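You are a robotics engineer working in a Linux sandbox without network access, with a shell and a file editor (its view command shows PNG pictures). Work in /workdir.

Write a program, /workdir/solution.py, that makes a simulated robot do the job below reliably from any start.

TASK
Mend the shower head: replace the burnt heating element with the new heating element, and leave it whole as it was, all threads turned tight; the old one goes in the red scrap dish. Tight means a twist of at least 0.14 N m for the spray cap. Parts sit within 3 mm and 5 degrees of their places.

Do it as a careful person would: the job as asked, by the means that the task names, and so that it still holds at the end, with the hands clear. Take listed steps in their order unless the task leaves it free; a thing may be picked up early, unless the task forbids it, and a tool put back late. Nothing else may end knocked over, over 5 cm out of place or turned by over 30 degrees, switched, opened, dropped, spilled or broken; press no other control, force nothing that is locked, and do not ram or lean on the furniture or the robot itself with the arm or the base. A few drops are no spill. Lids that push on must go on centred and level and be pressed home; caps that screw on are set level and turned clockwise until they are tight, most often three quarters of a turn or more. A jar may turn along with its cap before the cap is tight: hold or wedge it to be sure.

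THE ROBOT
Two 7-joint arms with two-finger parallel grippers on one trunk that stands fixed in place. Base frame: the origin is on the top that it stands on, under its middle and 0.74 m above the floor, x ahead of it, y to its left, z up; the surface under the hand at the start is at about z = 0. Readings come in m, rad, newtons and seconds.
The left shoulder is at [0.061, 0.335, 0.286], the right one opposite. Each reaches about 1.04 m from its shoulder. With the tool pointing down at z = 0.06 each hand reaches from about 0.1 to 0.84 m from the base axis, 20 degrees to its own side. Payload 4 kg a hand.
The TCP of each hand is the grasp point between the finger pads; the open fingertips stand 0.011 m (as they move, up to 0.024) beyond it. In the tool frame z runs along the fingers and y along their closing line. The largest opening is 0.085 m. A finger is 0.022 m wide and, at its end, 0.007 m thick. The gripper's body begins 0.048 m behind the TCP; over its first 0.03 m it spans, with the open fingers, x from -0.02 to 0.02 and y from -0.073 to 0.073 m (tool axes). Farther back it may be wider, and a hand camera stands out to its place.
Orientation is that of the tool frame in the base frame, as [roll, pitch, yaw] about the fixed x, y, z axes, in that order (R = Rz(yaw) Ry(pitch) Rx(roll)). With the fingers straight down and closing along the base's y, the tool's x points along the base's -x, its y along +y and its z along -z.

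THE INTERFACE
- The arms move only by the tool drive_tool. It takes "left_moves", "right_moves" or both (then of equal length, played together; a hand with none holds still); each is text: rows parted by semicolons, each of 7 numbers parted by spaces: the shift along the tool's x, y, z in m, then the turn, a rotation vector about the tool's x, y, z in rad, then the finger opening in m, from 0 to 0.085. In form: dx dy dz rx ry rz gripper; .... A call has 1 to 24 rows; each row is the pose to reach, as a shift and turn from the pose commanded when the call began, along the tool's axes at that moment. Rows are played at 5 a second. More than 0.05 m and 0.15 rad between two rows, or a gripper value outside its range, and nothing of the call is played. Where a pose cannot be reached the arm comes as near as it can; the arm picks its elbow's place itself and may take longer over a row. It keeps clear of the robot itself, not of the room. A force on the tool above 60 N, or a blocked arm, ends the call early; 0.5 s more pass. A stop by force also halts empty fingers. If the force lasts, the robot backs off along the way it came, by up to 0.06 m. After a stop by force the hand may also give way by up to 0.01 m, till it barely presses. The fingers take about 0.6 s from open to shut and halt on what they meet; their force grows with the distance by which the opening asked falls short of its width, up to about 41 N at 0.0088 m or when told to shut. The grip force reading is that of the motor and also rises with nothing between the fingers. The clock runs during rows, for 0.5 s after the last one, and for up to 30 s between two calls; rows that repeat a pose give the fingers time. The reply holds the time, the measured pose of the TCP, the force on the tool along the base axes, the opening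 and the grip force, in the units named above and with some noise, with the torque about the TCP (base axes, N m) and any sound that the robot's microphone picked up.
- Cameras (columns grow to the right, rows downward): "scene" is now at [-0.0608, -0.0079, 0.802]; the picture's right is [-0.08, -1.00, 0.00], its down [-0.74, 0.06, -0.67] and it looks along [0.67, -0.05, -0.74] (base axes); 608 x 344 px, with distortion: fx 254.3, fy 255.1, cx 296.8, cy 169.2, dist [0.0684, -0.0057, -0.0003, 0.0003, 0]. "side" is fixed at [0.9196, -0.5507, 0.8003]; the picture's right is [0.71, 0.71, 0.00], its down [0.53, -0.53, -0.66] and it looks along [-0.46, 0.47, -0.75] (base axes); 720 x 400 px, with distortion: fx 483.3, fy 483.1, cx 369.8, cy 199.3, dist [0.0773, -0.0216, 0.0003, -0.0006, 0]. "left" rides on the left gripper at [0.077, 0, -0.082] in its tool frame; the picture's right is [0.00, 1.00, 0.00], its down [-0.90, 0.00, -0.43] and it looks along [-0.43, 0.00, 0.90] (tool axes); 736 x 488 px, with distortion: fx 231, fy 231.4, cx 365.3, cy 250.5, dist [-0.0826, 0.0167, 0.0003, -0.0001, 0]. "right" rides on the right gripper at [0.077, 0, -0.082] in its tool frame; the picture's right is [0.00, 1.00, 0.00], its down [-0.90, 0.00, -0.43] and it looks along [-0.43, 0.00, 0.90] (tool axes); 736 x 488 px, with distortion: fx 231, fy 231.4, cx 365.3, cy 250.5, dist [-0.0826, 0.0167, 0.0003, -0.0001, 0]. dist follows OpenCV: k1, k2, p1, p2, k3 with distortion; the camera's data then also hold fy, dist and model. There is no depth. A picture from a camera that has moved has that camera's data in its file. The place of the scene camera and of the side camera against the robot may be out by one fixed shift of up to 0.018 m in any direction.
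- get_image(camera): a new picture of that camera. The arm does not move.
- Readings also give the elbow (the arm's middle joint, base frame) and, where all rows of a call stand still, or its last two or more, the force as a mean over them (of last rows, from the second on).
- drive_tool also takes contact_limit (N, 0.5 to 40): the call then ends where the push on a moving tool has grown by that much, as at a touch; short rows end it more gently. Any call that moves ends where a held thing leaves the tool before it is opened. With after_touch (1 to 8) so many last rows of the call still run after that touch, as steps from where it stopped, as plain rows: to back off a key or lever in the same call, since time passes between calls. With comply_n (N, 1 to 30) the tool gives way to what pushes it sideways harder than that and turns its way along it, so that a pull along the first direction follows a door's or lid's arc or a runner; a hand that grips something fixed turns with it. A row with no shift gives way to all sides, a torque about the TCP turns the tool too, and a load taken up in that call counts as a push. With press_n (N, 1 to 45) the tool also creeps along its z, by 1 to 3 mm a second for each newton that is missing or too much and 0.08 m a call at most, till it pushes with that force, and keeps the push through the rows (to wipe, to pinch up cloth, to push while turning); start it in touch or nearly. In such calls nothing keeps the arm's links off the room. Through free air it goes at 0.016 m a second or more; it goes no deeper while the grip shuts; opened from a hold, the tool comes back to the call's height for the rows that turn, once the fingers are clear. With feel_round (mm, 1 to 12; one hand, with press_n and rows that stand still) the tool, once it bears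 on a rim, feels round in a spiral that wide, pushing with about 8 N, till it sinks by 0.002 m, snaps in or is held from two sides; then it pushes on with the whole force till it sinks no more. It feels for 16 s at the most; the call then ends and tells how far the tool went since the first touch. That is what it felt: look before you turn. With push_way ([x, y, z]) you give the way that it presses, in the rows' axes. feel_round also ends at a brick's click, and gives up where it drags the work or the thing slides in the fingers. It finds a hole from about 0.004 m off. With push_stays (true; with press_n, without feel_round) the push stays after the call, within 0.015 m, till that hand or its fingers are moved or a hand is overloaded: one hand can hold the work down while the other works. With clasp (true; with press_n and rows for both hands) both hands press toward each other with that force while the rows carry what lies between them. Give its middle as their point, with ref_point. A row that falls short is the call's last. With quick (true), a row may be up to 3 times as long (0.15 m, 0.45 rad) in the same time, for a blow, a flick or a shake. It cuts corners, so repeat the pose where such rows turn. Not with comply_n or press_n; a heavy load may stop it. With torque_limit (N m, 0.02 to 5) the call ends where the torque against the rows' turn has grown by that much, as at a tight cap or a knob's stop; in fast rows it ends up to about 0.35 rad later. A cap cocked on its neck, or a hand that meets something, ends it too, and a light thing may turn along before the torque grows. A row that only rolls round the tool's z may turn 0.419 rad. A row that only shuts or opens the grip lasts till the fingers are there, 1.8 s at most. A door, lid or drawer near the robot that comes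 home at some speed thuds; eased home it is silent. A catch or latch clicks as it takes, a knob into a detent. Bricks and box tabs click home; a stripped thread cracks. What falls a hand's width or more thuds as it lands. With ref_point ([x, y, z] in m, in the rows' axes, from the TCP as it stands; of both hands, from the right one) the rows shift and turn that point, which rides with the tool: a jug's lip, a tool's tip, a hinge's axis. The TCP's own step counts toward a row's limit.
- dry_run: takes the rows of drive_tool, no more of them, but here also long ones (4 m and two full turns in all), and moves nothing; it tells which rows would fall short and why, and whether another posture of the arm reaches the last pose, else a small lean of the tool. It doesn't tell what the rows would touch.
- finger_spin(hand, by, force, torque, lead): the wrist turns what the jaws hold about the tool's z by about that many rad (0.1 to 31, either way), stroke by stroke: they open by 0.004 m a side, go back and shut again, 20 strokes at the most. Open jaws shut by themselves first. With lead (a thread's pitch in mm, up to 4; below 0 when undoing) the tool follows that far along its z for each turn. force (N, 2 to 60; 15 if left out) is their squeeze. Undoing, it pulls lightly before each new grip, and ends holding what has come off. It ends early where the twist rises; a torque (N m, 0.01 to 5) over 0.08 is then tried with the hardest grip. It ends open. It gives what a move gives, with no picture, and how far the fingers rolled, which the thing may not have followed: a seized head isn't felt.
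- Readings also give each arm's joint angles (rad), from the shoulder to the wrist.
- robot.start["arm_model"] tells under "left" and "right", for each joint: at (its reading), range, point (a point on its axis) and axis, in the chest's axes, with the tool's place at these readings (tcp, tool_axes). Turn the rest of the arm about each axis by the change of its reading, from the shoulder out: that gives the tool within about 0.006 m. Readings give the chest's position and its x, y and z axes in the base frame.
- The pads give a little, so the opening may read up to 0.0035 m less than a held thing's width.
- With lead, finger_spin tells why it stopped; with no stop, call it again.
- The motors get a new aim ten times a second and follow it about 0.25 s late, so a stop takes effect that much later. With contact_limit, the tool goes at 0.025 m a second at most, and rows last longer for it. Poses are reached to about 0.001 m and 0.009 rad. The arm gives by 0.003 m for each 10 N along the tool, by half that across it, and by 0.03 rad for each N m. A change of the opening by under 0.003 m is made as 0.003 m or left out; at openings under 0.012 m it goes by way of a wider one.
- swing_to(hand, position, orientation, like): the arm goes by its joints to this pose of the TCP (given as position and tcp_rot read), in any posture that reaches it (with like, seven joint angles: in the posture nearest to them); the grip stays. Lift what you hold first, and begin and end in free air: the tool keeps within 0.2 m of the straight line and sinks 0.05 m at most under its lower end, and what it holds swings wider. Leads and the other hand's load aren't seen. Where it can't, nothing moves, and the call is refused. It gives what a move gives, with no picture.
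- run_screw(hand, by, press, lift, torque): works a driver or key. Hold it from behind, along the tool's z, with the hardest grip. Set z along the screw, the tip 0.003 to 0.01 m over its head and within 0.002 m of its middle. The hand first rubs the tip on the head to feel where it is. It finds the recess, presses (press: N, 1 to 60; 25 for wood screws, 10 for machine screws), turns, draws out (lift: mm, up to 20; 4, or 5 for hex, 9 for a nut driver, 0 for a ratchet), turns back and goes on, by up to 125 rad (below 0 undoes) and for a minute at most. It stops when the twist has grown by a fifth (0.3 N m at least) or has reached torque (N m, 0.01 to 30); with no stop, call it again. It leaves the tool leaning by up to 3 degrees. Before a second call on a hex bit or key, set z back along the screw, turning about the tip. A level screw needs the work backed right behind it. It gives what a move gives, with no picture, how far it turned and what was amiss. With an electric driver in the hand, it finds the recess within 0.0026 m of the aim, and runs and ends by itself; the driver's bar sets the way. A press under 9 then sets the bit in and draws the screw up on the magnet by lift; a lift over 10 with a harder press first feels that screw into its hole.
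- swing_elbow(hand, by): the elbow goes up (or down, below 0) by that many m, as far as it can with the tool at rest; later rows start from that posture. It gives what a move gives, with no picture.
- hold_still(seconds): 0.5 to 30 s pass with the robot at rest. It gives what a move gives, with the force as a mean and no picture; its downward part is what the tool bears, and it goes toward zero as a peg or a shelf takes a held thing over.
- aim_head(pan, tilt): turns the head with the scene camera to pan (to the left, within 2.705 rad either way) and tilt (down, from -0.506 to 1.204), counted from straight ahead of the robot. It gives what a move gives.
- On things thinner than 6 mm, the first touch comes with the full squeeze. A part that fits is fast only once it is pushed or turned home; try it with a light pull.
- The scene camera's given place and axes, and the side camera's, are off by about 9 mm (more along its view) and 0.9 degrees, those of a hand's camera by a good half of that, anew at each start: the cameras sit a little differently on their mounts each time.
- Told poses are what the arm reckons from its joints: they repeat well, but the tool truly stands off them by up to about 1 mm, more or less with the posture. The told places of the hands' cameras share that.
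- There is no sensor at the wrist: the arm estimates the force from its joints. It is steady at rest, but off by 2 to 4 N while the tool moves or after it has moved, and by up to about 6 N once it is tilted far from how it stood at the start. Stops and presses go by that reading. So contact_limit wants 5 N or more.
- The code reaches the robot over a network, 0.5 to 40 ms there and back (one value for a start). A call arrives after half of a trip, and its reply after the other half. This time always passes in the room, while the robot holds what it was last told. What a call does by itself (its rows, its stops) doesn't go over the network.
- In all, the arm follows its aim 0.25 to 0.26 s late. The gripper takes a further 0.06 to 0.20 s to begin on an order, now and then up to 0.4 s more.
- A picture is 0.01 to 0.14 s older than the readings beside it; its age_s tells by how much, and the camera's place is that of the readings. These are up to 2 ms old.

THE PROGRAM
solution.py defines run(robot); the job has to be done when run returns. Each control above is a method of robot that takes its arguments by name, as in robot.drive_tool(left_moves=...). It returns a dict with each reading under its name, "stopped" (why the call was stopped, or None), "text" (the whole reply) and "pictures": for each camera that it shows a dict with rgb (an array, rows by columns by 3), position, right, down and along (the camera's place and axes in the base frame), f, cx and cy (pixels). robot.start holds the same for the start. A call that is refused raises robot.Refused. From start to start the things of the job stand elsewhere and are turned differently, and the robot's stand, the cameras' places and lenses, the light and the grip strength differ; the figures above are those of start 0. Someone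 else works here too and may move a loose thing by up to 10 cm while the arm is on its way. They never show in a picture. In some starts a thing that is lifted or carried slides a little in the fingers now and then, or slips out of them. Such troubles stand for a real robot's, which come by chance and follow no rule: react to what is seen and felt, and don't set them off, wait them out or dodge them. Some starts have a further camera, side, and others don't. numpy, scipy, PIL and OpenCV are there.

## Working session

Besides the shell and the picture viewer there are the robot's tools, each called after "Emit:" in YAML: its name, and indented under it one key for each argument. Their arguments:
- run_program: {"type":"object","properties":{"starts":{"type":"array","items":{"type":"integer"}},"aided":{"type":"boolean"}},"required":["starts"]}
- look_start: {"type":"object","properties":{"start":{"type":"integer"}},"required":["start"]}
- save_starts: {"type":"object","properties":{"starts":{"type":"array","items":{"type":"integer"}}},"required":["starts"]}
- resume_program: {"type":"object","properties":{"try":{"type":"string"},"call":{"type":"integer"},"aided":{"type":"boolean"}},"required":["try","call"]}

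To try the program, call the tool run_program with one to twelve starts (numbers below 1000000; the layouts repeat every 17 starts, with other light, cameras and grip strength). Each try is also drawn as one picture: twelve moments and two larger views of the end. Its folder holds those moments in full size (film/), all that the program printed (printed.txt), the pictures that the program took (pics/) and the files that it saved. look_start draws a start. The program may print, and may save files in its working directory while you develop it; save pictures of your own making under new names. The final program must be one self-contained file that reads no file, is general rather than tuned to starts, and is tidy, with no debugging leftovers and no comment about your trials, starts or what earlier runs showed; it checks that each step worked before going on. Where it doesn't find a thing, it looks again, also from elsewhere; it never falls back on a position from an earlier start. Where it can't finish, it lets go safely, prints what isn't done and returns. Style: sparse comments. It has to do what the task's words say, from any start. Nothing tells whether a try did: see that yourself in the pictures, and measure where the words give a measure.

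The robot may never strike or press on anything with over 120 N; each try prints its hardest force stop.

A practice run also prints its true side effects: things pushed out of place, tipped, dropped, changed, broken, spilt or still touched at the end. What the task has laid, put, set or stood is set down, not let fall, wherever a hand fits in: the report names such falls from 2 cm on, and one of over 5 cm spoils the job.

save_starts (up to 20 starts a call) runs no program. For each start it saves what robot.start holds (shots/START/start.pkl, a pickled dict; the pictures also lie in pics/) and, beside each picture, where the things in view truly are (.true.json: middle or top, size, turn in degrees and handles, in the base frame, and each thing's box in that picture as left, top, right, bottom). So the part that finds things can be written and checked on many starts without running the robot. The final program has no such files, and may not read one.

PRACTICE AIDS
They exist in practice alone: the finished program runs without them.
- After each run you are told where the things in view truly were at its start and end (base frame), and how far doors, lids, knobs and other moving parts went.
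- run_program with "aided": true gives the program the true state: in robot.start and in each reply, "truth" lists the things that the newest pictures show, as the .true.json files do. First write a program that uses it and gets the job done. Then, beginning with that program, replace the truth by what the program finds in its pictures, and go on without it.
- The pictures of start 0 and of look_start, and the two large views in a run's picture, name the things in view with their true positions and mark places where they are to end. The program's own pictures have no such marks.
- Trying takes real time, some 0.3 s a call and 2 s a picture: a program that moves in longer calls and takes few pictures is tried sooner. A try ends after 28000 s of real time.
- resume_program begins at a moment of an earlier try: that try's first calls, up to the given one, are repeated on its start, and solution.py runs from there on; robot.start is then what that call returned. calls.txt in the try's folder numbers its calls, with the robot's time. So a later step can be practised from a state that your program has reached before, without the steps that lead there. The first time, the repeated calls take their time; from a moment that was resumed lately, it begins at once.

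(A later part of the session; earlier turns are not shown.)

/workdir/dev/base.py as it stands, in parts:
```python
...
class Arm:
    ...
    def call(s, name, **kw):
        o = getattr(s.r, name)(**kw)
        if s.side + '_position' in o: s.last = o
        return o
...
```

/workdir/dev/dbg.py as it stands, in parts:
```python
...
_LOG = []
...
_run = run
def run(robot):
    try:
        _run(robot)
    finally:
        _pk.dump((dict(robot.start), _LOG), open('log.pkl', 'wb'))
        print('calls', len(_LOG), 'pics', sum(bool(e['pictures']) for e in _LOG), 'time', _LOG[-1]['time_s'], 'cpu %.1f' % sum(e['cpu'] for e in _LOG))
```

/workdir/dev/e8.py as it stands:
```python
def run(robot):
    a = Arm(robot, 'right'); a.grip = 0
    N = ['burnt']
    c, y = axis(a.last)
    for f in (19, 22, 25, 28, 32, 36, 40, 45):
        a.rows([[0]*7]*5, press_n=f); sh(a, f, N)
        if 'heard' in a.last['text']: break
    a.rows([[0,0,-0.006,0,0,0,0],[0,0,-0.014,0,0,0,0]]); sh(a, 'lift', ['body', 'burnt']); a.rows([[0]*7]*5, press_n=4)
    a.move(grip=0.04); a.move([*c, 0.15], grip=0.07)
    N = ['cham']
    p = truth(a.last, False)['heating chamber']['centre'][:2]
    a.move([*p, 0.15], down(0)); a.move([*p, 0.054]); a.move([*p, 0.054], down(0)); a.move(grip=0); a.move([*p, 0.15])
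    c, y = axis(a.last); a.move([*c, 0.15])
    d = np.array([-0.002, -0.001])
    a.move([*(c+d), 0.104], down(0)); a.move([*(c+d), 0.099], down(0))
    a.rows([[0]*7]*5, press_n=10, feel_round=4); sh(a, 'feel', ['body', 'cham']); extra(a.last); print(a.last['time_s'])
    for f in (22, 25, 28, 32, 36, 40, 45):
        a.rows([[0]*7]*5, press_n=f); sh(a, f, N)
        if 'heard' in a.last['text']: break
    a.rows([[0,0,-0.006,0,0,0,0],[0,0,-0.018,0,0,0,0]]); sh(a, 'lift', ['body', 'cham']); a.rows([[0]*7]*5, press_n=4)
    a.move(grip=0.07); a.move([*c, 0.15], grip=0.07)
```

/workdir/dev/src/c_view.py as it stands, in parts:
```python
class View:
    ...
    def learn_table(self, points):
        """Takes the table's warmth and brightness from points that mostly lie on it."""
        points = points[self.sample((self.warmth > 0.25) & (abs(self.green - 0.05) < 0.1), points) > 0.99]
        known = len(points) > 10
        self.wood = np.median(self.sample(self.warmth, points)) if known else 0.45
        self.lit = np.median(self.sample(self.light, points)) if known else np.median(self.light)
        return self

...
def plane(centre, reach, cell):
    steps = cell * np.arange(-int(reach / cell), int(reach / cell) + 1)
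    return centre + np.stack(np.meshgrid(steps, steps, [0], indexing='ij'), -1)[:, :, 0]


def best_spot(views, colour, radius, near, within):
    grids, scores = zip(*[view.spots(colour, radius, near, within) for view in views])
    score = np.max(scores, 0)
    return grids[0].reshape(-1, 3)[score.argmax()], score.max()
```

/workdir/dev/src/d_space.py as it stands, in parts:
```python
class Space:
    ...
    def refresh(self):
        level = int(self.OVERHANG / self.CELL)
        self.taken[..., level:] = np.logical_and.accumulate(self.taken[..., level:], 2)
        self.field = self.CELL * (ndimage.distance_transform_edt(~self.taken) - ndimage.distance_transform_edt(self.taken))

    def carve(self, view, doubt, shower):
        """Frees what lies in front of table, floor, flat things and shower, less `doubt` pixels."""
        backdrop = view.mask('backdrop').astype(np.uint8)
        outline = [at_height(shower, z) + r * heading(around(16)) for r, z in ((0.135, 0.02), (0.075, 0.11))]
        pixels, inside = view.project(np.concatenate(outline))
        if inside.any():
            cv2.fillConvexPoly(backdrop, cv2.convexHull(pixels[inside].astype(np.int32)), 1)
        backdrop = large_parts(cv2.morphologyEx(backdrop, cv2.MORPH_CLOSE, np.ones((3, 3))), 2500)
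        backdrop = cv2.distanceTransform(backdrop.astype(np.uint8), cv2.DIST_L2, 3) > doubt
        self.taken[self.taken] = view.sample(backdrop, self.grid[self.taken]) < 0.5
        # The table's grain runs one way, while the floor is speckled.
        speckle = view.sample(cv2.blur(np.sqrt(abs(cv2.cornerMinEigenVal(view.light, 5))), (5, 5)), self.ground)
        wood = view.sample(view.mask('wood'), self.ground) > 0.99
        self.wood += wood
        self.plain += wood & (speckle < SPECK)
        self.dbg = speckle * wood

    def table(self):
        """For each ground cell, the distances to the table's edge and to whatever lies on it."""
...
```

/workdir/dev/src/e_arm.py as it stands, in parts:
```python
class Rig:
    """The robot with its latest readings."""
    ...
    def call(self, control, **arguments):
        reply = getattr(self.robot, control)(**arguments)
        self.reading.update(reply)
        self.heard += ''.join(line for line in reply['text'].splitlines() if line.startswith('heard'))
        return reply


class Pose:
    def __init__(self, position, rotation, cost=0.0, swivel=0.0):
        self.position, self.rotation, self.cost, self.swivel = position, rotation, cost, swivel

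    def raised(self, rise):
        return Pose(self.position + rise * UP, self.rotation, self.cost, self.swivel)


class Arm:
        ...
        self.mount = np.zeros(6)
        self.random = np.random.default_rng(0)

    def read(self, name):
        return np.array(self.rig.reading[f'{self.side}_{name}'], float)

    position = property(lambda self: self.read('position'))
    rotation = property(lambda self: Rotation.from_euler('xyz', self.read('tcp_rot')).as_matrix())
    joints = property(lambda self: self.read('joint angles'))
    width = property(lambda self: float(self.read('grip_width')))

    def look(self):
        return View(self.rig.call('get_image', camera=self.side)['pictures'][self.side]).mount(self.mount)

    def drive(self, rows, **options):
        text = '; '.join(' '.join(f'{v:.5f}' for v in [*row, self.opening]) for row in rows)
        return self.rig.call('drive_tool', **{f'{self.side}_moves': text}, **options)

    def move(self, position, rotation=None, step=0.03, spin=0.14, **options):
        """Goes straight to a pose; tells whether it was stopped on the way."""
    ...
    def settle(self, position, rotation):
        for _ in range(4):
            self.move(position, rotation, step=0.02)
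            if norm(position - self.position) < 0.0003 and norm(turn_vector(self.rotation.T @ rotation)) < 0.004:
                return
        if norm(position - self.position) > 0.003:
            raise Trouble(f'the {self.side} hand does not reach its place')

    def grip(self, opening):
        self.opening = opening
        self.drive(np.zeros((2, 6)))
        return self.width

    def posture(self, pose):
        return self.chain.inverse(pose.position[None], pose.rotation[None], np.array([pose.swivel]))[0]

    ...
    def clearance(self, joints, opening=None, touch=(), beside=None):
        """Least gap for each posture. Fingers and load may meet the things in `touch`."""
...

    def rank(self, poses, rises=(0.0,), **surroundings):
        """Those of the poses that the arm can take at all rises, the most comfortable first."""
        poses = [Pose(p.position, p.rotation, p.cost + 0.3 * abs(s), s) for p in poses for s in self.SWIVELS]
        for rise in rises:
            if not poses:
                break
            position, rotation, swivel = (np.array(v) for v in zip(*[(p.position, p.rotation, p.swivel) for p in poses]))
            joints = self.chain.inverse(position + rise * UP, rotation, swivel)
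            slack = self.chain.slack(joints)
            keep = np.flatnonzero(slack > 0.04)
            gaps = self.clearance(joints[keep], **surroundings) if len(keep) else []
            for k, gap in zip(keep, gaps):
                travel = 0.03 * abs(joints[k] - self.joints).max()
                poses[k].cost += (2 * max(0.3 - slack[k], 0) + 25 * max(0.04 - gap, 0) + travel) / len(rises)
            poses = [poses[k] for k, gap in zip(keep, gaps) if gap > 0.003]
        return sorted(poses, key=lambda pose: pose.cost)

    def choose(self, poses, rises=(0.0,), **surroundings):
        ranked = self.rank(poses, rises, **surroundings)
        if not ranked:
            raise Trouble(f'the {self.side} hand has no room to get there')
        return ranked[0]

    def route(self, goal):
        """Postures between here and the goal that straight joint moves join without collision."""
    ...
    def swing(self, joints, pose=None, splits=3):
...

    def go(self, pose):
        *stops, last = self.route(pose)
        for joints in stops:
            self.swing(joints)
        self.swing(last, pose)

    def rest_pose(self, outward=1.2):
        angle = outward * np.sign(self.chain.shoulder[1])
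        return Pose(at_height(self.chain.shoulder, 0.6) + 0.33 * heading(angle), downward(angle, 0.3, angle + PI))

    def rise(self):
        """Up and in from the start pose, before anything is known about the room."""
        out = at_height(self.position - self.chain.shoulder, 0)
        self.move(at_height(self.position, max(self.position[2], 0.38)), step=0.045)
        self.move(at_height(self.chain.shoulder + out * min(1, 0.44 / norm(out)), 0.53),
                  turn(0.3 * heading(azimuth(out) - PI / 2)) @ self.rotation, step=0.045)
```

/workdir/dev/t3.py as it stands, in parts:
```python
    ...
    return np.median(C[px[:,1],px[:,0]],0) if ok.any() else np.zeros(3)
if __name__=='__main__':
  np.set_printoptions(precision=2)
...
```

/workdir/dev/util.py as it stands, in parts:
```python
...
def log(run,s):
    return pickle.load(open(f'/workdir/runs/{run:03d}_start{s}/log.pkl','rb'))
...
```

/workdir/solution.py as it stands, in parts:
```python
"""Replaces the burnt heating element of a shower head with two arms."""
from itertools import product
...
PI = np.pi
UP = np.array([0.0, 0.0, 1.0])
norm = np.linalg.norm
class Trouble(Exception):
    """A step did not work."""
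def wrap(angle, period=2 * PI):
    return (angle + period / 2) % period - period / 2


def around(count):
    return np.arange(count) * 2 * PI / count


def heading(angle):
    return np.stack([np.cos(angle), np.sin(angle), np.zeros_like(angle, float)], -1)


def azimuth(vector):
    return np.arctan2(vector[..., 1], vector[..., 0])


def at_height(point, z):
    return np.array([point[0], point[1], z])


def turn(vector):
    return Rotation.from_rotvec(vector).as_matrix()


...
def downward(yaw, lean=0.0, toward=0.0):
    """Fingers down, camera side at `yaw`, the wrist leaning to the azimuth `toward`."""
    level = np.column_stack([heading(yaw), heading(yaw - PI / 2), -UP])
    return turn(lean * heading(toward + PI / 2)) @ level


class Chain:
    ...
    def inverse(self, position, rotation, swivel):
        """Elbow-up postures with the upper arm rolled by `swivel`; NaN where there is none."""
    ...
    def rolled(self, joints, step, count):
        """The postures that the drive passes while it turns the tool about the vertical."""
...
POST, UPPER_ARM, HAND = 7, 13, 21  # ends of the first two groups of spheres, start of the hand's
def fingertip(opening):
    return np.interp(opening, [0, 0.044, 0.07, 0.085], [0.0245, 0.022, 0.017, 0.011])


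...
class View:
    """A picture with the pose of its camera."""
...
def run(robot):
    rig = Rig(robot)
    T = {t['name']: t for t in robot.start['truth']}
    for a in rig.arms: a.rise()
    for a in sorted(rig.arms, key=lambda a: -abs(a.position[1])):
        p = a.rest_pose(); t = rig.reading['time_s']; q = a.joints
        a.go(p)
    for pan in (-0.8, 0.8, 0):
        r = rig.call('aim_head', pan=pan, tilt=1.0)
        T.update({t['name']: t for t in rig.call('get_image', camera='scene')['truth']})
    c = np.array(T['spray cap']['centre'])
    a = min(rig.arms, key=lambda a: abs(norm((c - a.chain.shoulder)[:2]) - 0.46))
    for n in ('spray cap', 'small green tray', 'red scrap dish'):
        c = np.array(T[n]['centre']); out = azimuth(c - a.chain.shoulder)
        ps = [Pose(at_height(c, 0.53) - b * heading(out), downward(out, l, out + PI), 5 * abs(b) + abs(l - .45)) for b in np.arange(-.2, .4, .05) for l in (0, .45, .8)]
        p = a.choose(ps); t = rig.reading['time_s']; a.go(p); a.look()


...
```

View /workdir/v/a.png

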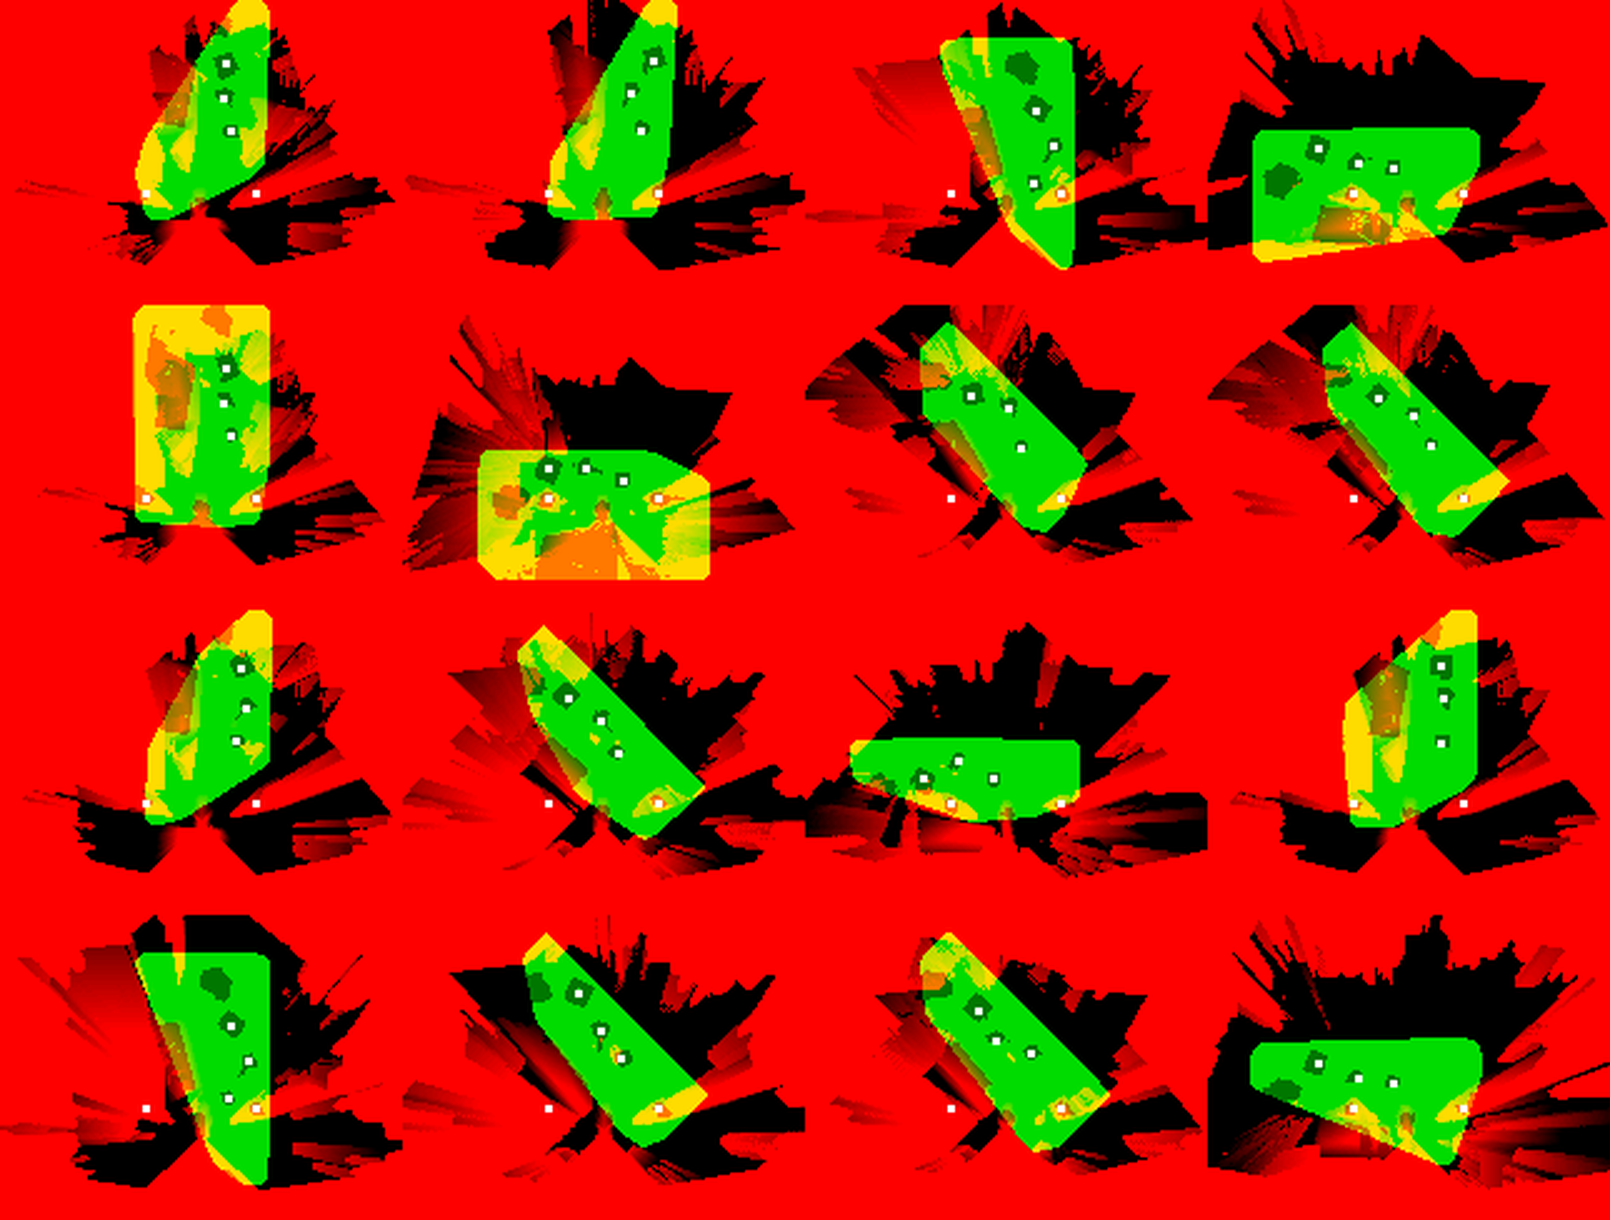

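```bash
cd /workdir/dev/src
python3 - <<'EOF'
s=open('d_space.py').read()
s=s.replace('''        self.wood += wood
        self.plain += wood & (speckle < SPECK)
        self.dbg = speckle * wood
''','''        if wood.any():
            self.wood += wood
            self.plain += wood & (speckle < np.sqrt(np.percentile(speckle[wood], [10, 80]).prod()).clip(0.011, 0.016))
''')
open('d_space.py','w').write(s)
s=open('e_arm.py').read()
s=s.replace('''        return reply


class Pose''','''        return reply

    def look(self, camera):
        spheres = [arm.spheres() for arm in self.arms]
        ends = [HAND if arm.side == camera else None for arm in self.arms]
        blockers = [np.concatenate(part) for part in zip(*[(c[0, :n], r[:n]) for (c, r), n in zip(spheres, ends)])]
        return View(self.call('get_image', camera=camera)['pictures'][camera], blockers)


class Pose''')
s=s.replace("View(self.rig.call('get_image', camera=self.side)['pictures'][self.side]).mount","self.rig.look(self.side).mount")
s=s.replace('''    def raised(self, rise):
        return Pose(self.position + rise * UP, self.rotation, self.cost, self.swivel)
''','''    def raised(self, rise, back=0.0):
        """Higher up, and back from the camera's side."""
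        shift = rise * UP - back * heading(azimuth(self.rotation[:, 0]))
        return Pose(self.position + shift, self.rotation, self.cost, self.swivel)
''')
s=s.replace('''    def rank(self, poses, rises=(0.0,), **surroundings):
        """Those of the poses that the arm can take at all rises, the most comfortable first."""''','''    def rank(self, poses, shifts=((0, 0),), **surroundings):
        """Those poses that the arm can take at all shifts (rise, back), the most comfortable first."""''')
s=s.replace("for rise in rises:","for rise, back in shifts:").replace("len(rises)","len(shifts)")
s=s.replace("self.chain.inverse(position + rise * UP, rotation, swivel)","self.chain.inverse(position + rise * UP - back * heading(azimuth(rotation[:, :, 0])), rotation, swivel)")
s=s.replace('''    def choose(self, poses, rises=(0.0,), **surroundings):
        ranked = self.rank(poses, rises, **surroundings)''','''    def choose(self, *options, **surroundings):
        ranked = self.rank(*options, **surroundings)''')
s=s.replace('''    def go(self, pose):
        *stops, last = self.route(pose)
        for joints in stops:
            self.swing(joints)
        self.swing(last, pose)
''','''    def go(self, pose):
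        *stops, last = self.route(pose)
        for joints in stops:
            self.swing(joints)
        if abs(last - self.joints).max() < 0.2:
            self.move(pose.position, pose.rotation)
        else:
            self.swing(last, pose)

    def twist_room(self, sense, **surroundings):
        """How far the tool can turn about the vertical from here, counter-clockwise for sense 1."""
        path = self.chain.rolled(self.joints, 0.05 * sense, 110)
        slack, gaps = self.chain.slack(path), self.clearance(path, **surroundings)
        fine = (slack >= min(0.08, slack[0] - 0.01)) & (gaps >= min(0.008, gaps[0] - 0.002))
        return 0.05 * (np.r_[fine, False].argmin() - 1)

    def twist(self, angle, pitch=0.0, step=0.3, **options):
        """Turns counter-clockwise and rises along a thread. Any push is built up first."""
        shares = np.linspace(0, 1, int(abs(angle) / step) + 2)[1:]
        shares = np.r_[np.zeros(4 if 'press_n' in options else 0), shares]
        return self.drive(np.outer(shares, [0, 0, -angle * pitch / (2 * PI), 0, 0, -angle]), **options)
''')
s=s.replace("    joints = property(","    yaw = property(lambda self: azimuth(self.rotation[:, 0]))\n    joints = property(")
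open('e_arm.py','w').write(s)
EOF
cat > f_things.py <<'EOF'
class Thing:
    """A thing on the table; `position` is the middle of its foot."""

    def __init__(self, name, colour, radius, height):
        self.name, self.colour, self.radius, self.height = name, colour, radius, height
        self.position, self.rotation = np.zeros(3), np.eye(3)

    yaw = property(lambda self: azimuth(self.rotation[:, 0]))
    middle = property(lambda self: self.position + self.rotation[:, 2] * self.height / 2)

    def stand(self, position, yaw):
        self.position, self.rotation = position, turn(yaw * UP)

    def pillars(self):
        """Tops and radii of upright cylinders that hold it."""
        return [(self.middle + UP * self.height / 2, self.radius)]


class Body(Thing):
    RIM, PITCH, THREAD = 0.051, 0.003, 3 * PI

    def pillars(self):
        return super().pillars() + [(self.position + self.rotation @ [x, 0, 0.035], 0.018) for x in (-0.11, -0.08, 0.07)]


class Part(Thing):
    """`width` is gripped with the TCP `hold` above the foot; in the body the foot is at `seat`."""

    def __init__(self, name, colour, radius, height, width, hold, seat, snaps=False):
        super().__init__(name, colour, radius, height)
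        self.width, self.hold, self.seat, self.snaps = width, hold, seat, snaps
        self.opening = width + 0.02
        self.grasp = None

    def grasps(self, leans=(0.0,)):
        return [Pose(self.position + self.hold * UP, downward(yaw)) for yaw in around(24)]

    def seat_yaws(self):
        return around(24)

    def tool_pose(self, position, rotation, cost=0.0):
        """Where the tool has to be to bring the held part to a pose."""
        tool = rotation @ self.grasp.rotation.T
        return Pose(position - tool @ self.grasp.position, tool, cost)

    def spheres(self):
        ring = (self.radius - 0.008) * heading(around(8))
        points = np.r_[ring + 0.009 * UP, ring + (self.height - 0.009) * UP]
        return np.column_stack([self.grasp.position + points @ self.grasp.rotation.T, [0.01] * 16])


class Element(Part):
    def __init__(self, name, colour):
        super().__init__(name, colour, 0.014, 0.043, 0.014, 0.0535, 0.036, snaps=True)

    def grasps(self, leans=(0.0,)):
        poses = []
        for yaw, lean in product(self.yaw + around(2), leans):
            rotation = downward(yaw, lean, yaw + PI)
            poses.append(Pose(self.position + (self.hold - 0.016) * UP - 0.016 * rotation[:, 2], rotation, 2 * abs(lean) + 2 * bool(lean)))
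        return poses

    def seat_yaws(self):
        return around(2)


EOF
cat > h_job.py <<'EOF'
class Job:
    LEANS = (0.0, 0.3, -0.3, 0.5, -0.5, 0.7, 0.9)

    def __init__(self, robot):
        self.rig = Rig(robot)
        self.space = self.rig.space
        self.body = Body('shower head', 'white', 0.06, 0.065)
        self.dish = Thing('scrap dish', 'red', 0.058, 0.025)
        self.tray = Thing('tray', 'green', 0.09, 0.012)
        self.cap = Part('spray cap', 'white', 0.06, 0.056, 0.044, 0.0625, 0.056)
        self.disc = Part('baffle disc', 'grey', 0.042, 0.016, 0.022, 0.0295, 0.084)
        self.chamber = Part('heating chamber', 'blue', 0.022, 0.057, 0.044, 0.054, 0.036, snaps=True)
        self.old = Element('burnt element', 'black')
        self.new = Element('new element', 'orange')
        self.inside = [self.old, self.chamber, self.disc, self.cap]
        self.space.things = [self.body, self.dish, self.tray, self.new, *self.inside]
        self.main = self.helper = None

    def survey(self):
        rig = self.rig
        for arm in rig.arms:
            arm.rise()
        for arm in sorted(rig.arms, key=lambda arm: -abs(arm.position[1])):
            arm.go(arm.rest_pose())
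        far = []
        for pan in (-0.8, 0.8, 0.0):
            rig.call('aim_head', pan=pan, tilt=1.0)
            far.append(rig.look('scene').learn_table(plane(np.array([0.15, 0, 0]), 0.15, 0.02)))
        wanted = [(self.body, 0.055, 0.06), (self.tray, 0.068, 0.006), (self.dish, 0.042, 0.015)]
        for thing, radius, z in wanted:
            thing.position = at_height(best_spot(far, thing.colour, radius, np.array([0.2, 0, z]), 0.85)[0], 0)
        self.main, self.helper = sorted(rig.arms, key=lambda arm: abs(norm((self.body.position - arm.chain.shoulder)[:2]) - 0.46))
        near = []
        for arm, things in ((self.helper, [self.body, self.tray]), (self.main, [self.dish, self.tray, self.body])):
            near.append(arm.look())
            near += [self.overlook(arm, thing.position) for thing in things]
            if arm is self.helper:
                arm.go(arm.rest_pose())
        wood = np.concatenate([thing.position + 0.12 * heading(around(30)) for thing, _, _ in wanted])
        for view in far + near:
            view.learn_table(wood)
        for thing, radius, z in wanted:
            place, score = best_spot(near[-3:], thing.colour, radius, at_height(thing.position, z), 0.25)
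            thing.position = at_height(place, 0)
        for view in far + near:
            self.space.carve(view, 7 if view in far else 4, self.body.position)
        self.space.refresh()
        self.new.position = at_height(self.tray.position, 0.004)
        self.find(near[-1], self.body)
        self.find(near[-2], self.new)
        self.first_yaw = self.body.yaw

    def overlook(self, arm, place):
        out = azimuth(place - arm.chain.shoulder)
        arm.go(arm.choose([Pose(at_height(place, z) - back * heading(out), downward(out, lean, out + PI), 8 * abs(back) + abs(lean - 0.45) - 4 * z)
                           for back, lean, z in product(np.arange(-0.2, 0.6, 0.05), (0, 0.45, 0.8), (0.53, 0.6, 0.67))]))
        return arm.look()

    def sync(self):
        for part in self.inside:
            part.stand(at_height(self.body.position, part.seat), self.body.yaw)

    def locate(self, arm, thing):
        before = thing.position
        self.find(arm.look(), thing)
        return norm(thing.position - before)

    def contacts(self, *things):
        return [*things, self.body, self.tray, self.dish, *self.inside]

    def approach(self, arm, thing, poses, rise, back, **surroundings):
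        """Looks at a thing from near one of `poses()` till it stays put; gives that pose."""
        for _ in range(5):
            pose = arm.choose(poses(), [(0, 0), (rise, back)], touch=self.contacts(thing), **surroundings)
            arm.go(pose.raised(rise, back))
            if self.locate(arm, thing) < 0.015:
                return min(poses(), key=lambda other: norm(other.rotation - pose.rotation) + norm(other.position - pose.position))
        raise Trouble(f'the {thing.name} does not stay in one place')

    def calibrate(self, arm):
        arm.grip(0.085)
        pose = self.approach(arm, self.body, self.cap.grasps, 0.05, 0)
        for angle, rise, back in ((0, 0.09, 0.08), (-2.0, 0.06, 0.04), (2.0, 0.06, 0.04), (0, 0.03, 0.07), (0, 0.02, 0)):
            yaw = azimuth(pose.rotation[:, 0]) + angle
            arm.go(arm.choose([Pose(p.position, p.rotation, abs(wrap(azimuth(p.rotation[:, 0]) - yaw))).raised(rise, back) for p in self.cap.grasps()], touch=self.contacts()))
            arm.look()

    def close_on(self, arm, part, pose):
        arm.move(at_height(pose.position, max(arm.position[2], pose.position[2])), pose.rotation)
        arm.settle(pose.position, pose.rotation)
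        if abs(arm.grip(0) - part.width) > 0.004:
            raise Trouble(f'the grip missed the {part.name}')
        offset, rotation = (part.position - arm.position) @ arm.rotation, pose.rotation.T @ part.rotation
        part.grasp = Pose(offset * [1, 0, 1], rotation)
        arm.look()

    def carry(self, arm, part):
        arm.load = part.spheres()
        self.space.things.remove(part)
        if part in self.inside:
            self.inside.remove(part)

    def take(self, arm, part, leans=(0.0,)):
        arm.grip(part.opening)
        pose = self.approach(arm, part, lambda: part.grasps(leans), 0.04, 0.03)
        self.close_on(arm, part, pose)
        self.carry(arm, part)
        arm.move(arm.position + 0.035 * UP, step=0.012)

    def release(self, arm, part, rise=0.045):
        part.position = arm.position + arm.rotation @ part.grasp.position
        part.rotation = arm.rotation @ part.grasp.rotation
        arm.grip(part.opening)
        arm.load = arm.load[:0]
        self.space.things.append(part)
        arm.move(arm.position + rise * UP, step=0.02)

    def free_places(self, part):
        edge, bare = self.space.table()
        ground = self.space.ground
        away = np.min([norm((ground - top)[..., :2], axis=2) - radius for thing in self.space.things for top, radius in thing.pillars()], 0)
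        room = np.min([edge - 0.03, bare - 0.008, away], 0) - max(part.radius, 0.03)
        cost = 4 * norm(ground - self.body.position, axis=2) + 25 * (0.04 - room).clip(0) + 10 * (0.14 - edge).clip(0)
        cost[room < 0.01] = np.inf
        order = np.argsort(cost.ravel())[:min(600, np.isfinite(cost).sum()):3]
        return zip(ground.reshape(-1, 3)[order], cost.ravel()[order])

    def lower(self, arm, pose):
        arm.go(pose.raised(0.035))
        arm.look()
        arm.move(pose.position + 0.012 * UP, pose.rotation)
        if not arm.move(pose.position - 0.008 * UP, pose.rotation, step=0.002, contact_limit=5):
            raise Trouble('there is nothing to set it on')

    def park(self, arm, part):
        yaw = azimuth((arm.rotation @ part.grasp.rotation)[:, 0])
        places = list(self.free_places(part))
        reach = lambda place: norm((place - self.main.chain.shoulder)[:2])
        poses = [part.tool_pose(place, turn((yaw + angle) * UP), cost + 0.1 * abs(wrap(angle)))
                 for (place, cost), angle in product(places, around(6)) if 0.3 < reach(place) < 0.67]
        self.lower(arm, arm.choose(poses, [(0, 0), (0.045, 0.03)], touch=[part]))
        self.release(arm, part)
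        part.stand(at_height(part.position, 0), part.yaw)

    def discard(self, arm, part):
        def poses():
            return [part.tool_pose(at_height(self.dish.position, 0.004 + 0.012 * abs(lean)), turn(yaw * UP) @ turn([0, lean, 0]), 5 * abs(lean))
                    for yaw, lean in product(around(16), (0, 0.15, -0.15, 0.3, -0.3, 0.45, -0.45))]
        self.lower(arm, self.approach(arm, self.dish, poses, 0.05, 0))
        self.release(arm, part)
        part.stand(at_height(part.position, 0.004), part.yaw)

    def screw(self, angle, press, step=0.3):
        """Turns the gripped cap counter-clockwise by an angle, with new grips as needed."""
        arm, sense = self.main, np.sign(angle)
        around_cap = dict(opening=self.cap.opening, touch=self.contacts())
        for _ in range(12):
            room = arm.twist_room(sense, **around_cap)
            if room < min(abs(angle), 0.6):
                self.regrip(sense, abs(angle) - room + 0.5)
                room = arm.twist_room(sense, **around_cap)
            stroke, yaw = sense * min(room, abs(angle), 19 * step), arm.yaw
            arm.twist(stroke, Body.PITCH, step, press_n=press)
            angle -= stroke + wrap(arm.yaw - yaw - stroke)
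            if sense * angle < 0.08:
                return
        raise Trouble('the wrist has no room to turn the cap')

    def regrip(self, sense, angle):
        arm = self.main
        place = arm.position
        arm.move(place + (0.0003 * max(arm.read('force')[2], 0)) * UP)
        arm.grip(self.cap.opening)
        arm.twist(-sense * min(angle, arm.twist_room(-sense, touch=self.contacts())), step=0.38)
        arm.settle(place, downward(arm.yaw))
        if abs(arm.grip(0) - self.cap.width) > 0.004:
            raise Trouble('the grip missed the spray cap')

    def unscrew(self):
        arm, cap = self.main, self.cap
        arm.grip(cap.opening)
        pose = self.approach(arm, self.body, cap.grasps, 0.035, 0)
        arm.twist(-arm.twist_room(-1, touch=self.contacts()) + 0.2, step=0.38)
        self.locate(arm, self.body)
        self.close_on(arm, cap, Pose(cap.grasps()[0].position, downward(arm.yaw)))
        self.screw(0.6, 30, 0.1)
        self.locate(arm, self.body)
        self.screw(Body.THREAD + 0.3, 10)
        self.locate(arm, self.body)
        self.carry(arm, cap)
        arm.move(at_height(arm.position, 0.185), step=0.012)

    def rim_poses(self, closing):
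        """Poses in which the helper's shut fingertips bear on the rim."""
        poses = []
        for side, lean, roll in product(around(18), (0.75, 0.9, 1.05), around(4)):
            rotation = downward(side + roll, lean, side)
            corner = -np.sign(rotation[2].round(3)) * [0.011, 0.007, fingertip(0)]
            rim = at_height(self.body.position, self.body.height) + Body.RIM * heading(side)
            poses.append(Pose(rim - rotation @ corner, rotation, abs(lean - 0.9) + 1.5 * wrap(side - closing, PI) ** 2))
        return poses

    def plan_pull(self, part):
        arm, plans = self.main, []
        ranked = arm.rank(part.grasps(), [(0, 0), (0.06, 0), (0.04, 0.03)], opening=part.opening, touch=self.contacts())
        for pose in ranked[:40]:
            if plans and pose.cost > min(plans, key=lambda plan: plan[0])[0]:
                break
            centres, radii = arm.spheres([arm.posture(pose.raised(rise)) for rise in (0, 0.05)], part.width)
            beside = centres.reshape(1, -1, 3), np.tile(radii, 2)
            holds = self.helper.rank(self.rim_poses(azimuth(pose.rotation[:, 1])), [(0.012, 0)], opening=0, touch=self.contacts(), beside=beside)
            if holds:
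                plans.append((pose.cost + holds[0].cost, pose, holds[0]))
        if not plans:
            raise Trouble('the two hands have no room at the shower head')
        return min(plans, key=lambda plan: plan[0])[1:]

    def pull(self, part):
        arm, helper = self.main, self.helper
        arm.grip(part.opening)
        helper.grip(0)
        for _ in range(4):
            place = self.body.position
            pose, hold = self.plan_pull(part)
            arm.go(pose.raised(0.04, 0.03))
            if self.locate(arm, self.body) < 0.01:
                break
        self.close_on(arm, part, min(part.grasps(), key=lambda other: norm(other.rotation - pose.rotation)))
        hold.position = hold.position + self.body.position - place
        ready = Pose(hold.position + 0.012 * UP - 0.05 * hold.rotation[:, 2], hold.rotation, 0, hold.swivel)
        helper.go(ready)
        helper.settle(hold.position + 0.008 * UP, hold.rotation)
        helper.move(hold.position - 0.008 * UP, step=0.0015, contact_limit=6)
        self.rig.heard = ''
        for _ in range(10):
            arm.move(arm.position + 0.004 * UP, step=0.002)
            if 'pop' in self.rig.heard:
                break
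        self.carry(arm, part)
        arm.move(at_height(arm.position, part.hold + 0.1), step=0.012)
        helper.move(hold.position + 0.012 * UP)
        helper.move(ready.position)
        helper.go(helper.rest_pose())

    def fit(self, part):
        arm, body = self.main, self.body
        lift = Body.PITCH * Body.THREAD / (2 * PI) if part is self.cap else 0.001 * part.snaps

        def poses():
            return [part.tool_pose(at_height(body.position, part.seat + lift), turn((body.yaw + angle) * UP), 0.3 * bool(angle))
                    for angle in part.seat_yaws()]
        clear = max([body.height] + [other.seat + other.height for other in self.inside]) + 0.02 - part.seat - lift
        pose = self.approach(arm, body, poses, clear, 0.02 + part.radius)
        arm.move(pose.position + clear * UP, pose.rotation)
        arm.look()
        hops = [np.zeros(3), *0.0014 * heading(around(6)), *0.0028 * heading(around(12))]
        for hop in hops:
            arm.settle(pose.position + hop + 0.012 * UP, pose.rotation)
            arm.move(pose.position + hop - 0.004 * UP, pose.rotation, step=0.002, contact_limit=6)
            if arm.position[2] < pose.position[2] + 0.0025:
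                break
            arm.move(arm.position + 0.006 * UP)
        else:
            raise Trouble(f'the {part.name} does not go in')
        self.inside.append(part)
        if part.snaps:
            self.rig.heard = ''
            for press in (15, 25, 35, 45, 45):
                arm.drive(np.zeros((5, 6)), press_n=press)
                if 'snap' in self.rig.heard:
                    break
            arm.move(arm.position + (0.0003 * max(arm.read('force')[2], 0)) * UP)
        if part is not self.cap:
            self.release(arm, part)
            self.sync()
            arm.look()

    def tighten(self):
        arm = self.main
        self.screw(0.6 - Body.THREAD, 10)
        self.locate(arm, self.body)
        for _ in range(4):
            yaw = self.body.yaw
            self.screw(-0.45, 30, 0.1)
            self.locate(arm, self.body)
            if wrap(yaw - self.body.yaw) > 0.1:
                break
        arm.move(arm.position + (0.0003 * max(arm.read('force')[2], 0)) * UP)
        self.release(arm, self.cap)
        self.locate(arm, self.body)

    def fetch(self):
        new = self.new
        options = [(pose.cost + 2 * (arm is self.helper), pose, arm) for arm in self.rig.arms
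                   for pose in arm.rank(new.grasps(self.LEANS), [(0, 0), (0.04, 0.03)], opening=new.opening, touch=self.contacts(new),
                                        beside=arm.partner.spheres(arm.partner.posture(arm.partner.rest_pose())))[:1]]
        if not options:
            raise Trouble('the new element is out of reach')
        _, pose, arm = min(options, key=lambda option: option[0])
        if arm is self.helper or pose.rotation[2, 2] > -0.99:
            arm.partner.go(arm.partner.rest_pose())
            self.take(arm, new, self.LEANS)
            self.park(arm, new)
            self.helper.go(self.helper.rest_pose())

    def run(self):
        self.survey()
        arm = self.main
        self.calibrate(arm)
        self.fetch()
        self.unscrew()
        self.park(arm, self.cap)
        self.take(arm, self.disc)
        self.park(arm, self.disc)
        self.pull(self.chamber)
        self.park(arm, self.chamber)
        self.pull(self.old)
        self.discard(arm, self.old)
        for part in (self.new, self.chamber, self.disc, self.cap):
            self.take(arm, part)
            self.fit(part)
        self.tighten()
        arm.go(arm.rest_pose())


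def run(robot):
    Job(robot).run()
EOF
cat > ../aid.py <<'EOF'


def _find(self, view, thing):
    names = {'shower head': 'shower body', 'scrap dish': 'red scrap dish', 'spray cap': 'spray cap', 'baffle disc': 'baffle', 'heating chamber': 'chamber', 'burnt element': 'burnt', 'new element': 'new heating'}
    if thing in self.inside: thing = self.body
    for e in _LOG[::-1]:
        for t in e.get('truth', []):
            if thing is self.dish and t['name'] == 'shower scrap':
                thing.stand(at_height(t['top'], 0), 0); return
            if names[thing.name] in t['name']:
                y = np.radians(t['yaw']); p = at_height(t['centre'], t['foot_top_z'][0])
                if thing is self.body: p = p + 0.0227 * heading(y)
                thing.stand(p, y); self.sync(); return
    print('no truth', thing.name)
Job.find = _find
EOF
cd ..; sed -i 's/    finally:\n//' dbg.py; python3 - <<'EOF'
s=open('dbg.py').read()
s=s.replace("        _run(robot)\n    finally:","        _run(robot)\n    except Exception as e:\n        print('FAIL', repr(e), '/'.join('%s:%d' % (f.name, f.lineno) for f in _tb.extract_tb(e.__traceback__)[2:]))\n    finally:")
open('dbg.py','w').write(s)
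EOF
cat src/*.py dbg.py aid.py > ../solution.py
```

```text
(no output)
```

Emit:
run_program:
  starts: [16,49]
  aided: true

```text
start 16: the program ran to its end; ended at 195 s after 119 calls; force stops 0; side effects: shower cup is still touched; picture: runs/023_start16/film.png
truly, at the start (base frame, m): shower body middle [0.426, -0.212, 0.033], turned 49.0 degrees; new heating element middle [0.662, -0.285, 0.026], turned -3.0 degrees; spray cap middle [0.441, -0.195, 0.084], turned 49.0 degrees; shower scrap top [0.22, -0.218, 0.004], turned -1.0 degrees; shower leaflet middle [0.468, 0.157, 0.133], turned 4.0 degrees; small green tray middle [0.662, -0.285, 0.006], turned -3.0 degrees; red scrap dish middle [0.22, -0.218, 0.013], turned -1.0 degrees
truly, at the end (base frame, m): shower body middle [0.435, -0.215, 0.033], turned 58.0 degrees; baffle disc middle [0.57, -0.091, 0.008], turned 49.0 degrees; new heating element middle [0.662, -0.285, 0.026], turned -3.0 degrees; heating chamber middle [0.441, -0.197, 0.128], turned 53.0 degrees; spray cap middle [0.315, -0.06, 0.028], turned -86.0 degrees; burnt heating element middle [0.447, -0.196, 0.058], turned 58.0 degrees; shower scrap top [0.22, -0.218, 0.004], turned -1.0 degrees; red scrap dish middle [0.22, -0.218, 0.013], turned -1.0 degrees; small green tray middle [0.662, -0.285, 0.006], turned -3.0 degrees; shower leaflet middle [0.468, 0.157, 0.133], turned 4.0 degrees
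   > 116 pull/move heard: pop
FAIL Trouble('the left arm finds no free way') run:892/pull:820/go:479/route:463
calls 119 pics 27 time 195.3 cpu 6.0

start 49: the program ran to its end; ended at 269 s after 159 calls; force stops 1, the hardest at 71 N; side effects: shower cup is still touched; picture: runs/023_start49/film.png
truly, at the start (base frame, m): shower body middle [0.25, 0.281, 0.033], turned 103.0 degrees; new heating element middle [0.328, 0.535, 0.026], turned 69.0 degrees; spray cap middle [0.245, 0.303, 0.084], turned 103.0 degrees; shower scrap top [0.212, 0.086, 0.004], turned 83.0 degrees; red scrap dish middle [0.212, 0.086, 0.013], turned 83.0 degrees; small green tray middle [0.328, 0.535, 0.006], turned 69.0 degrees
truly, at the end (base frame, m): shower body middle [0.351, 0.201, 0.033], turned 53.0 degrees; baffle disc middle [0.12, 0.211, 0.008], turned 51.0 degrees; new heating element middle [0.329, 0.135, 0.022], turned 69.0 degrees; heating chamber middle [0.365, 0.219, 0.065], turned 53.0 degrees; spray cap middle [0.346, 0.014, 0.028], turned -87.0 degrees; shower scrap top [0.212, 0.086, 0.004], turned 83.0 degrees; red scrap dish middle [0.212, 0.086, 0.013], turned 83.0 degrees; small green tray middle [0.327, 0.535, 0.006], turned 69.0 degrees
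   > 158 close_on/settle/move stops so far: 1, the hardest at 71 N
   > 158 close_on/settle/move stopped in row 1 (right hand): the force on the tool passed its limit at 71 N (the readings are from after the stop); the commanded pose is now the measured one
   > 159 close_on/settle/move stops so far: 1, the hardest at 71 N
FAIL Trouble('the right hand does not reach its place') run:894/pull:805/close_on:667/settle:378
calls 159 pics 33 time 269.3 cpu 5.4
```

```bash
cd /workdir/dev; cat > lg.py <<'EOF'
import sys
from util import *
from scipy.spatial.transform import Rotation
SH={'shower body':'B','spray cap':'C','baffle disc':'D','heating chamber':'H','burnt heating element':'O','new heating element':'N','red scrap dish':'R','small green tray':'T'}
def state(e):
    o={}
    for t in e.get('truth',[]):
        if t['name'] in SH:
            p=np.array([*t['centre'][:2],t['foot_top_z'][0]]);y=np.radians(t['yaw'])
            if t['name']=='shower body': p[:2]+=.0227*np.array([np.cos(y),np.sin(y)])
            o[SH[t['name']]]=(*np.round(p*1000).astype(int).tolist(),int(t['yaw']),int(t.get('tilt',0)))
    return o
if __name__=='__main__':
  r,s=int(sys.argv[1]),int(sys.argv[2]);a=int(sys.argv[3]) if len(sys.argv)>3 else 0;b=int(sys.argv[4]) if len(sys.argv)>4 else 9999
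  only=sys.argv[5] if len(sys.argv)>5 else ''
  S,L=log(r,s);prev={}
  for k,e in enumerate(L,1):
    A=e['args'];side=A.get('hand') or A.get('camera') or ('left' if 'left_moves' in A else 'right')
    if side=='scene': side='right'
    st=state(e);ch=' '.join('%s%s'%(n,str(v).replace(' ','')) for n,v in st.items() if prev.get(n)!=v);prev.update(st)
    if a<=k<=b and (not only or (only=='ch' and ch) or only in e['who']):
        R=Rotation.from_euler('xyz',e[side+'_tcp_rot']).as_matrix()
        print(k,'%.0f'%e['time_s'],'/'.join(e['who'][-3:]),side[0],'%.1f %.1f %.1f'%tuple(np.array(e[side+'_position'])*1000),'y%.0f'%np.degrees(np.arctan2(R[1,0],R[0,0])),'w%.1f'%(e[side+'_grip_width']*1000),'F%.0f,%.0f,%.0f'%tuple(e[side+'_force']),'T%.2f'%e[side+'_wrist_torque'][2] if 'press_n' in A else '','STOP' if e['stopped'] else '',ch)
EOF
python3 lg.py 23 49 20 999 ch
```

```text
49 97 take/close_on/grip l 327.1 535.2 57.0 y69 w14.1 F-1,1,-0   N(327,535,4,69,2) T(327,535,0,69,0)
51 98 fetch/take/move l 327.9 535.1 92.4 y69 w14.1 F-1,0,-2   N(327,535,36,69,1)
52 103 lower/go/swing l 330.1 134.8 88.0 y69 w14.1 F-0,1,-2   N(330,135,32,69,0)
54 104 park/lower/move l 329.6 135.7 65.1 y69 w14.1 F-0,1,-0   N(329,136,9,69,0)
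55 106 park/lower/move l 329.5 135.5 56.0 y69 w14.1 F-1,1,0  STOP N(329,135,0,69,0)
56 107 park/release/grip l 329.5 135.5 55.9 y69 w34.0 F-1,1,-0   N(330,135,0,69,0)
71 133 unscrew/screw/twist r 245.4 305.5 119.3 y-58 w43.3 F-1,-6,29 T-0.37  B(246,305,0,105,0) C(246,305,57,136,0)
73 142 unscrew/screw/twist r 245.3 305.9 121.8 y-118 w43.3 F3,2,12 T-0.36  B(245,305,0,105,0) C(246,305,59,77,0)
75 145 screw/regrip/grip r 245.2 305.9 121.8 y-118 w64.0 F3,2,-1   C(245,305,59,77,0)
82 164 unscrew/screw/twist r 245.9 308.7 122.9 y-141 w43.7 F-1,-1,12 T-0.29  B(247,308,0,109,0) C(247,309,61,-27,0)
84 166 unscrew/move r 245.7 306.2 172.1 y-141 w43.7 F1,1,-2   B(247,305,0,109,0) C(246,306,109,-27,1)
85 169 lower/go/swing r 288.7 174.3 216.0 y-167 w43.7 F2,1,-2   C(289,174,153,-53,1)
86 171 lower/go/swing r 346.0 14.8 98.5 y159 w43.7 F-0,2,-2   C(346,14,36,-87,1)
88 172 park/lower/move r 345.6 14.8 75.7 y159 w43.7 F1,1,-1   C(346,14,13,-87,1)
89 174 park/lower/move r 345.4 15.2 62.2 y159 w43.7 F1,1,2  STOP C(346,15,0,-87,0)
90 175 park/release/grip r 345.6 14.4 62.1 y159 w64.0 F0,1,-0   C(346,14,0,-87,0)
94 182 locate/look/look r 254.5 280.1 153.0 y105 w42.2 F1,0,-2   D(247,305,84,109,0)
100 187 take/close_on/grip r 246.1 306.1 112.9 y105 w21.5 F1,-1,-0   B(248,305,0,109,0) D(247,306,84,111,0)
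102 188 take/move r 246.4 305.0 148.4 y105 w21.5 F-1,0,-2   D(247,305,120,111,0)
103 191 lower/go/swing r 207.2 236.2 163.9 y74 w21.5 F1,1,-1   D(207,236,135,80,0)
104 194 lower/go/swing r 120.7 210.7 63.0 y45 w21.5 F2,-0,-2   D(121,211,34,51,0)
106 194 park/lower/move r 120.9 210.1 41.9 y45 w21.5 F1,0,0   D(121,210,13,51,0)
107 197 park/lower/move r 120.1 211.2 28.7 y45 w21.5 F1,1,0  STOP D(120,211,0,51,0)
114 208 locate/look/look r 220.6 320.6 129.7 y-30 w64.8 F-1,0,-2   H(247,306,36,109,0)
120 214 pull/close_on/grip r 248.1 305.8 90.0 y-30 w43.7 F-1,-0,-2   B(247,306,0,110,0) H(247,306,36,110,0)
128 225 pull/move r 248.0 305.0 90.9 y-30 w43.7 F-1,0,-8   B(247,305,0,110,0) H(247,305,37,110,0)
129 226 pull/move r 247.8 305.1 93.5 y-30 w43.7 F1,1,-12   B(246,304,2,110,1) H(247,305,39,110,1)
130 228 pull/move r 247.5 304.3 95.3 y-30 w43.7 F1,4,-16   B(246,303,3,110,1) H(247,304,41,110,1)
131 229 pull/move r 247.9 304.0 95.4 y-30 w43.7 F0,4,-15   B(246,303,2,110,2) H(247,304,41,110,2)
132 230 pull/move r 247.7 303.5 96.1 y-30 w43.7 F2,5,-16   B(246,302,3,110,2) H(247,303,41,110,2)
133 231 pull/move r 247.7 302.9 96.5 y-30 w43.7 F2,6,-17   B(246,301,2,110,2) H(246,302,41,110,2)
134 232 pull/move r 247.2 301.8 97.0 y-30 w43.7 F4,8,-18   B(245,300,2,110,3) H(246,301,42,110,3)
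135 233 pull/move r 247.0 301.4 97.3 y-30 w43.7 F3,7,-17   B(245,299,2,110,3)
136 234 pull/move r 246.5 300.3 108.9 y-30 w44.4 F2,-2,-15   B(243,296,8,110,6) H(245,299,51,110,6)
138 237 pull/move r 246.8 301.7 168.9 y-30 w44.4 F1,0,-10   B(244,299,71,111,4) H(245,301,111,111,4)
139 238 pull/move l 281.8 364.3 95.4 y-30 w0.0 F-2,-0,-1   B(245,301,78,111,4) H(246,303,118,111,4)
140 238 pull/move l 303.9 403.6 120.2 y-30 w0.0 F-1,-0,-1   B(245,301,77,111,4)
142 245 lower/go/swing r 303.2 257.8 147.1 y-50 w44.4 F0,1,-5   B(301,257,50,90,4) H(302,258,90,90,4)
143 247 lower/go/swing r 360.0 212.0 93.3 y-90 w44.4 F-1,2,1   B(358,214,-2,51,3) H(360,214,37,51,3)
145 248 park/lower/move r 362.8 213.7 84.4 y-90 w43.7 F-1,0,28   B(363,215,0,53,0) H(363,215,36,53,0)
146 249 park/lower/move r 362.9 213.4 84.4 y-90 w43.7 F1,0,-1  STOP N(329,135,0,69,0)
156 266 close_on/settle/move r 364.0 217.2 106.9 y53 w32.6 F-0,-3,24   B(365,218,0,53,0) H(365,218,36,53,0)
158 268 close_on/settle/move r 364.1 218.0 105.7 y53 w43.3 F0,0,-2  STOP B(366,218,0,53,0)
159 269 close_on/settle/move r 365.0 218.3 106.8 y53 w32.6 F-1,-2,22   B(365,219,0,53,0) H(365,219,36,53,0)
```

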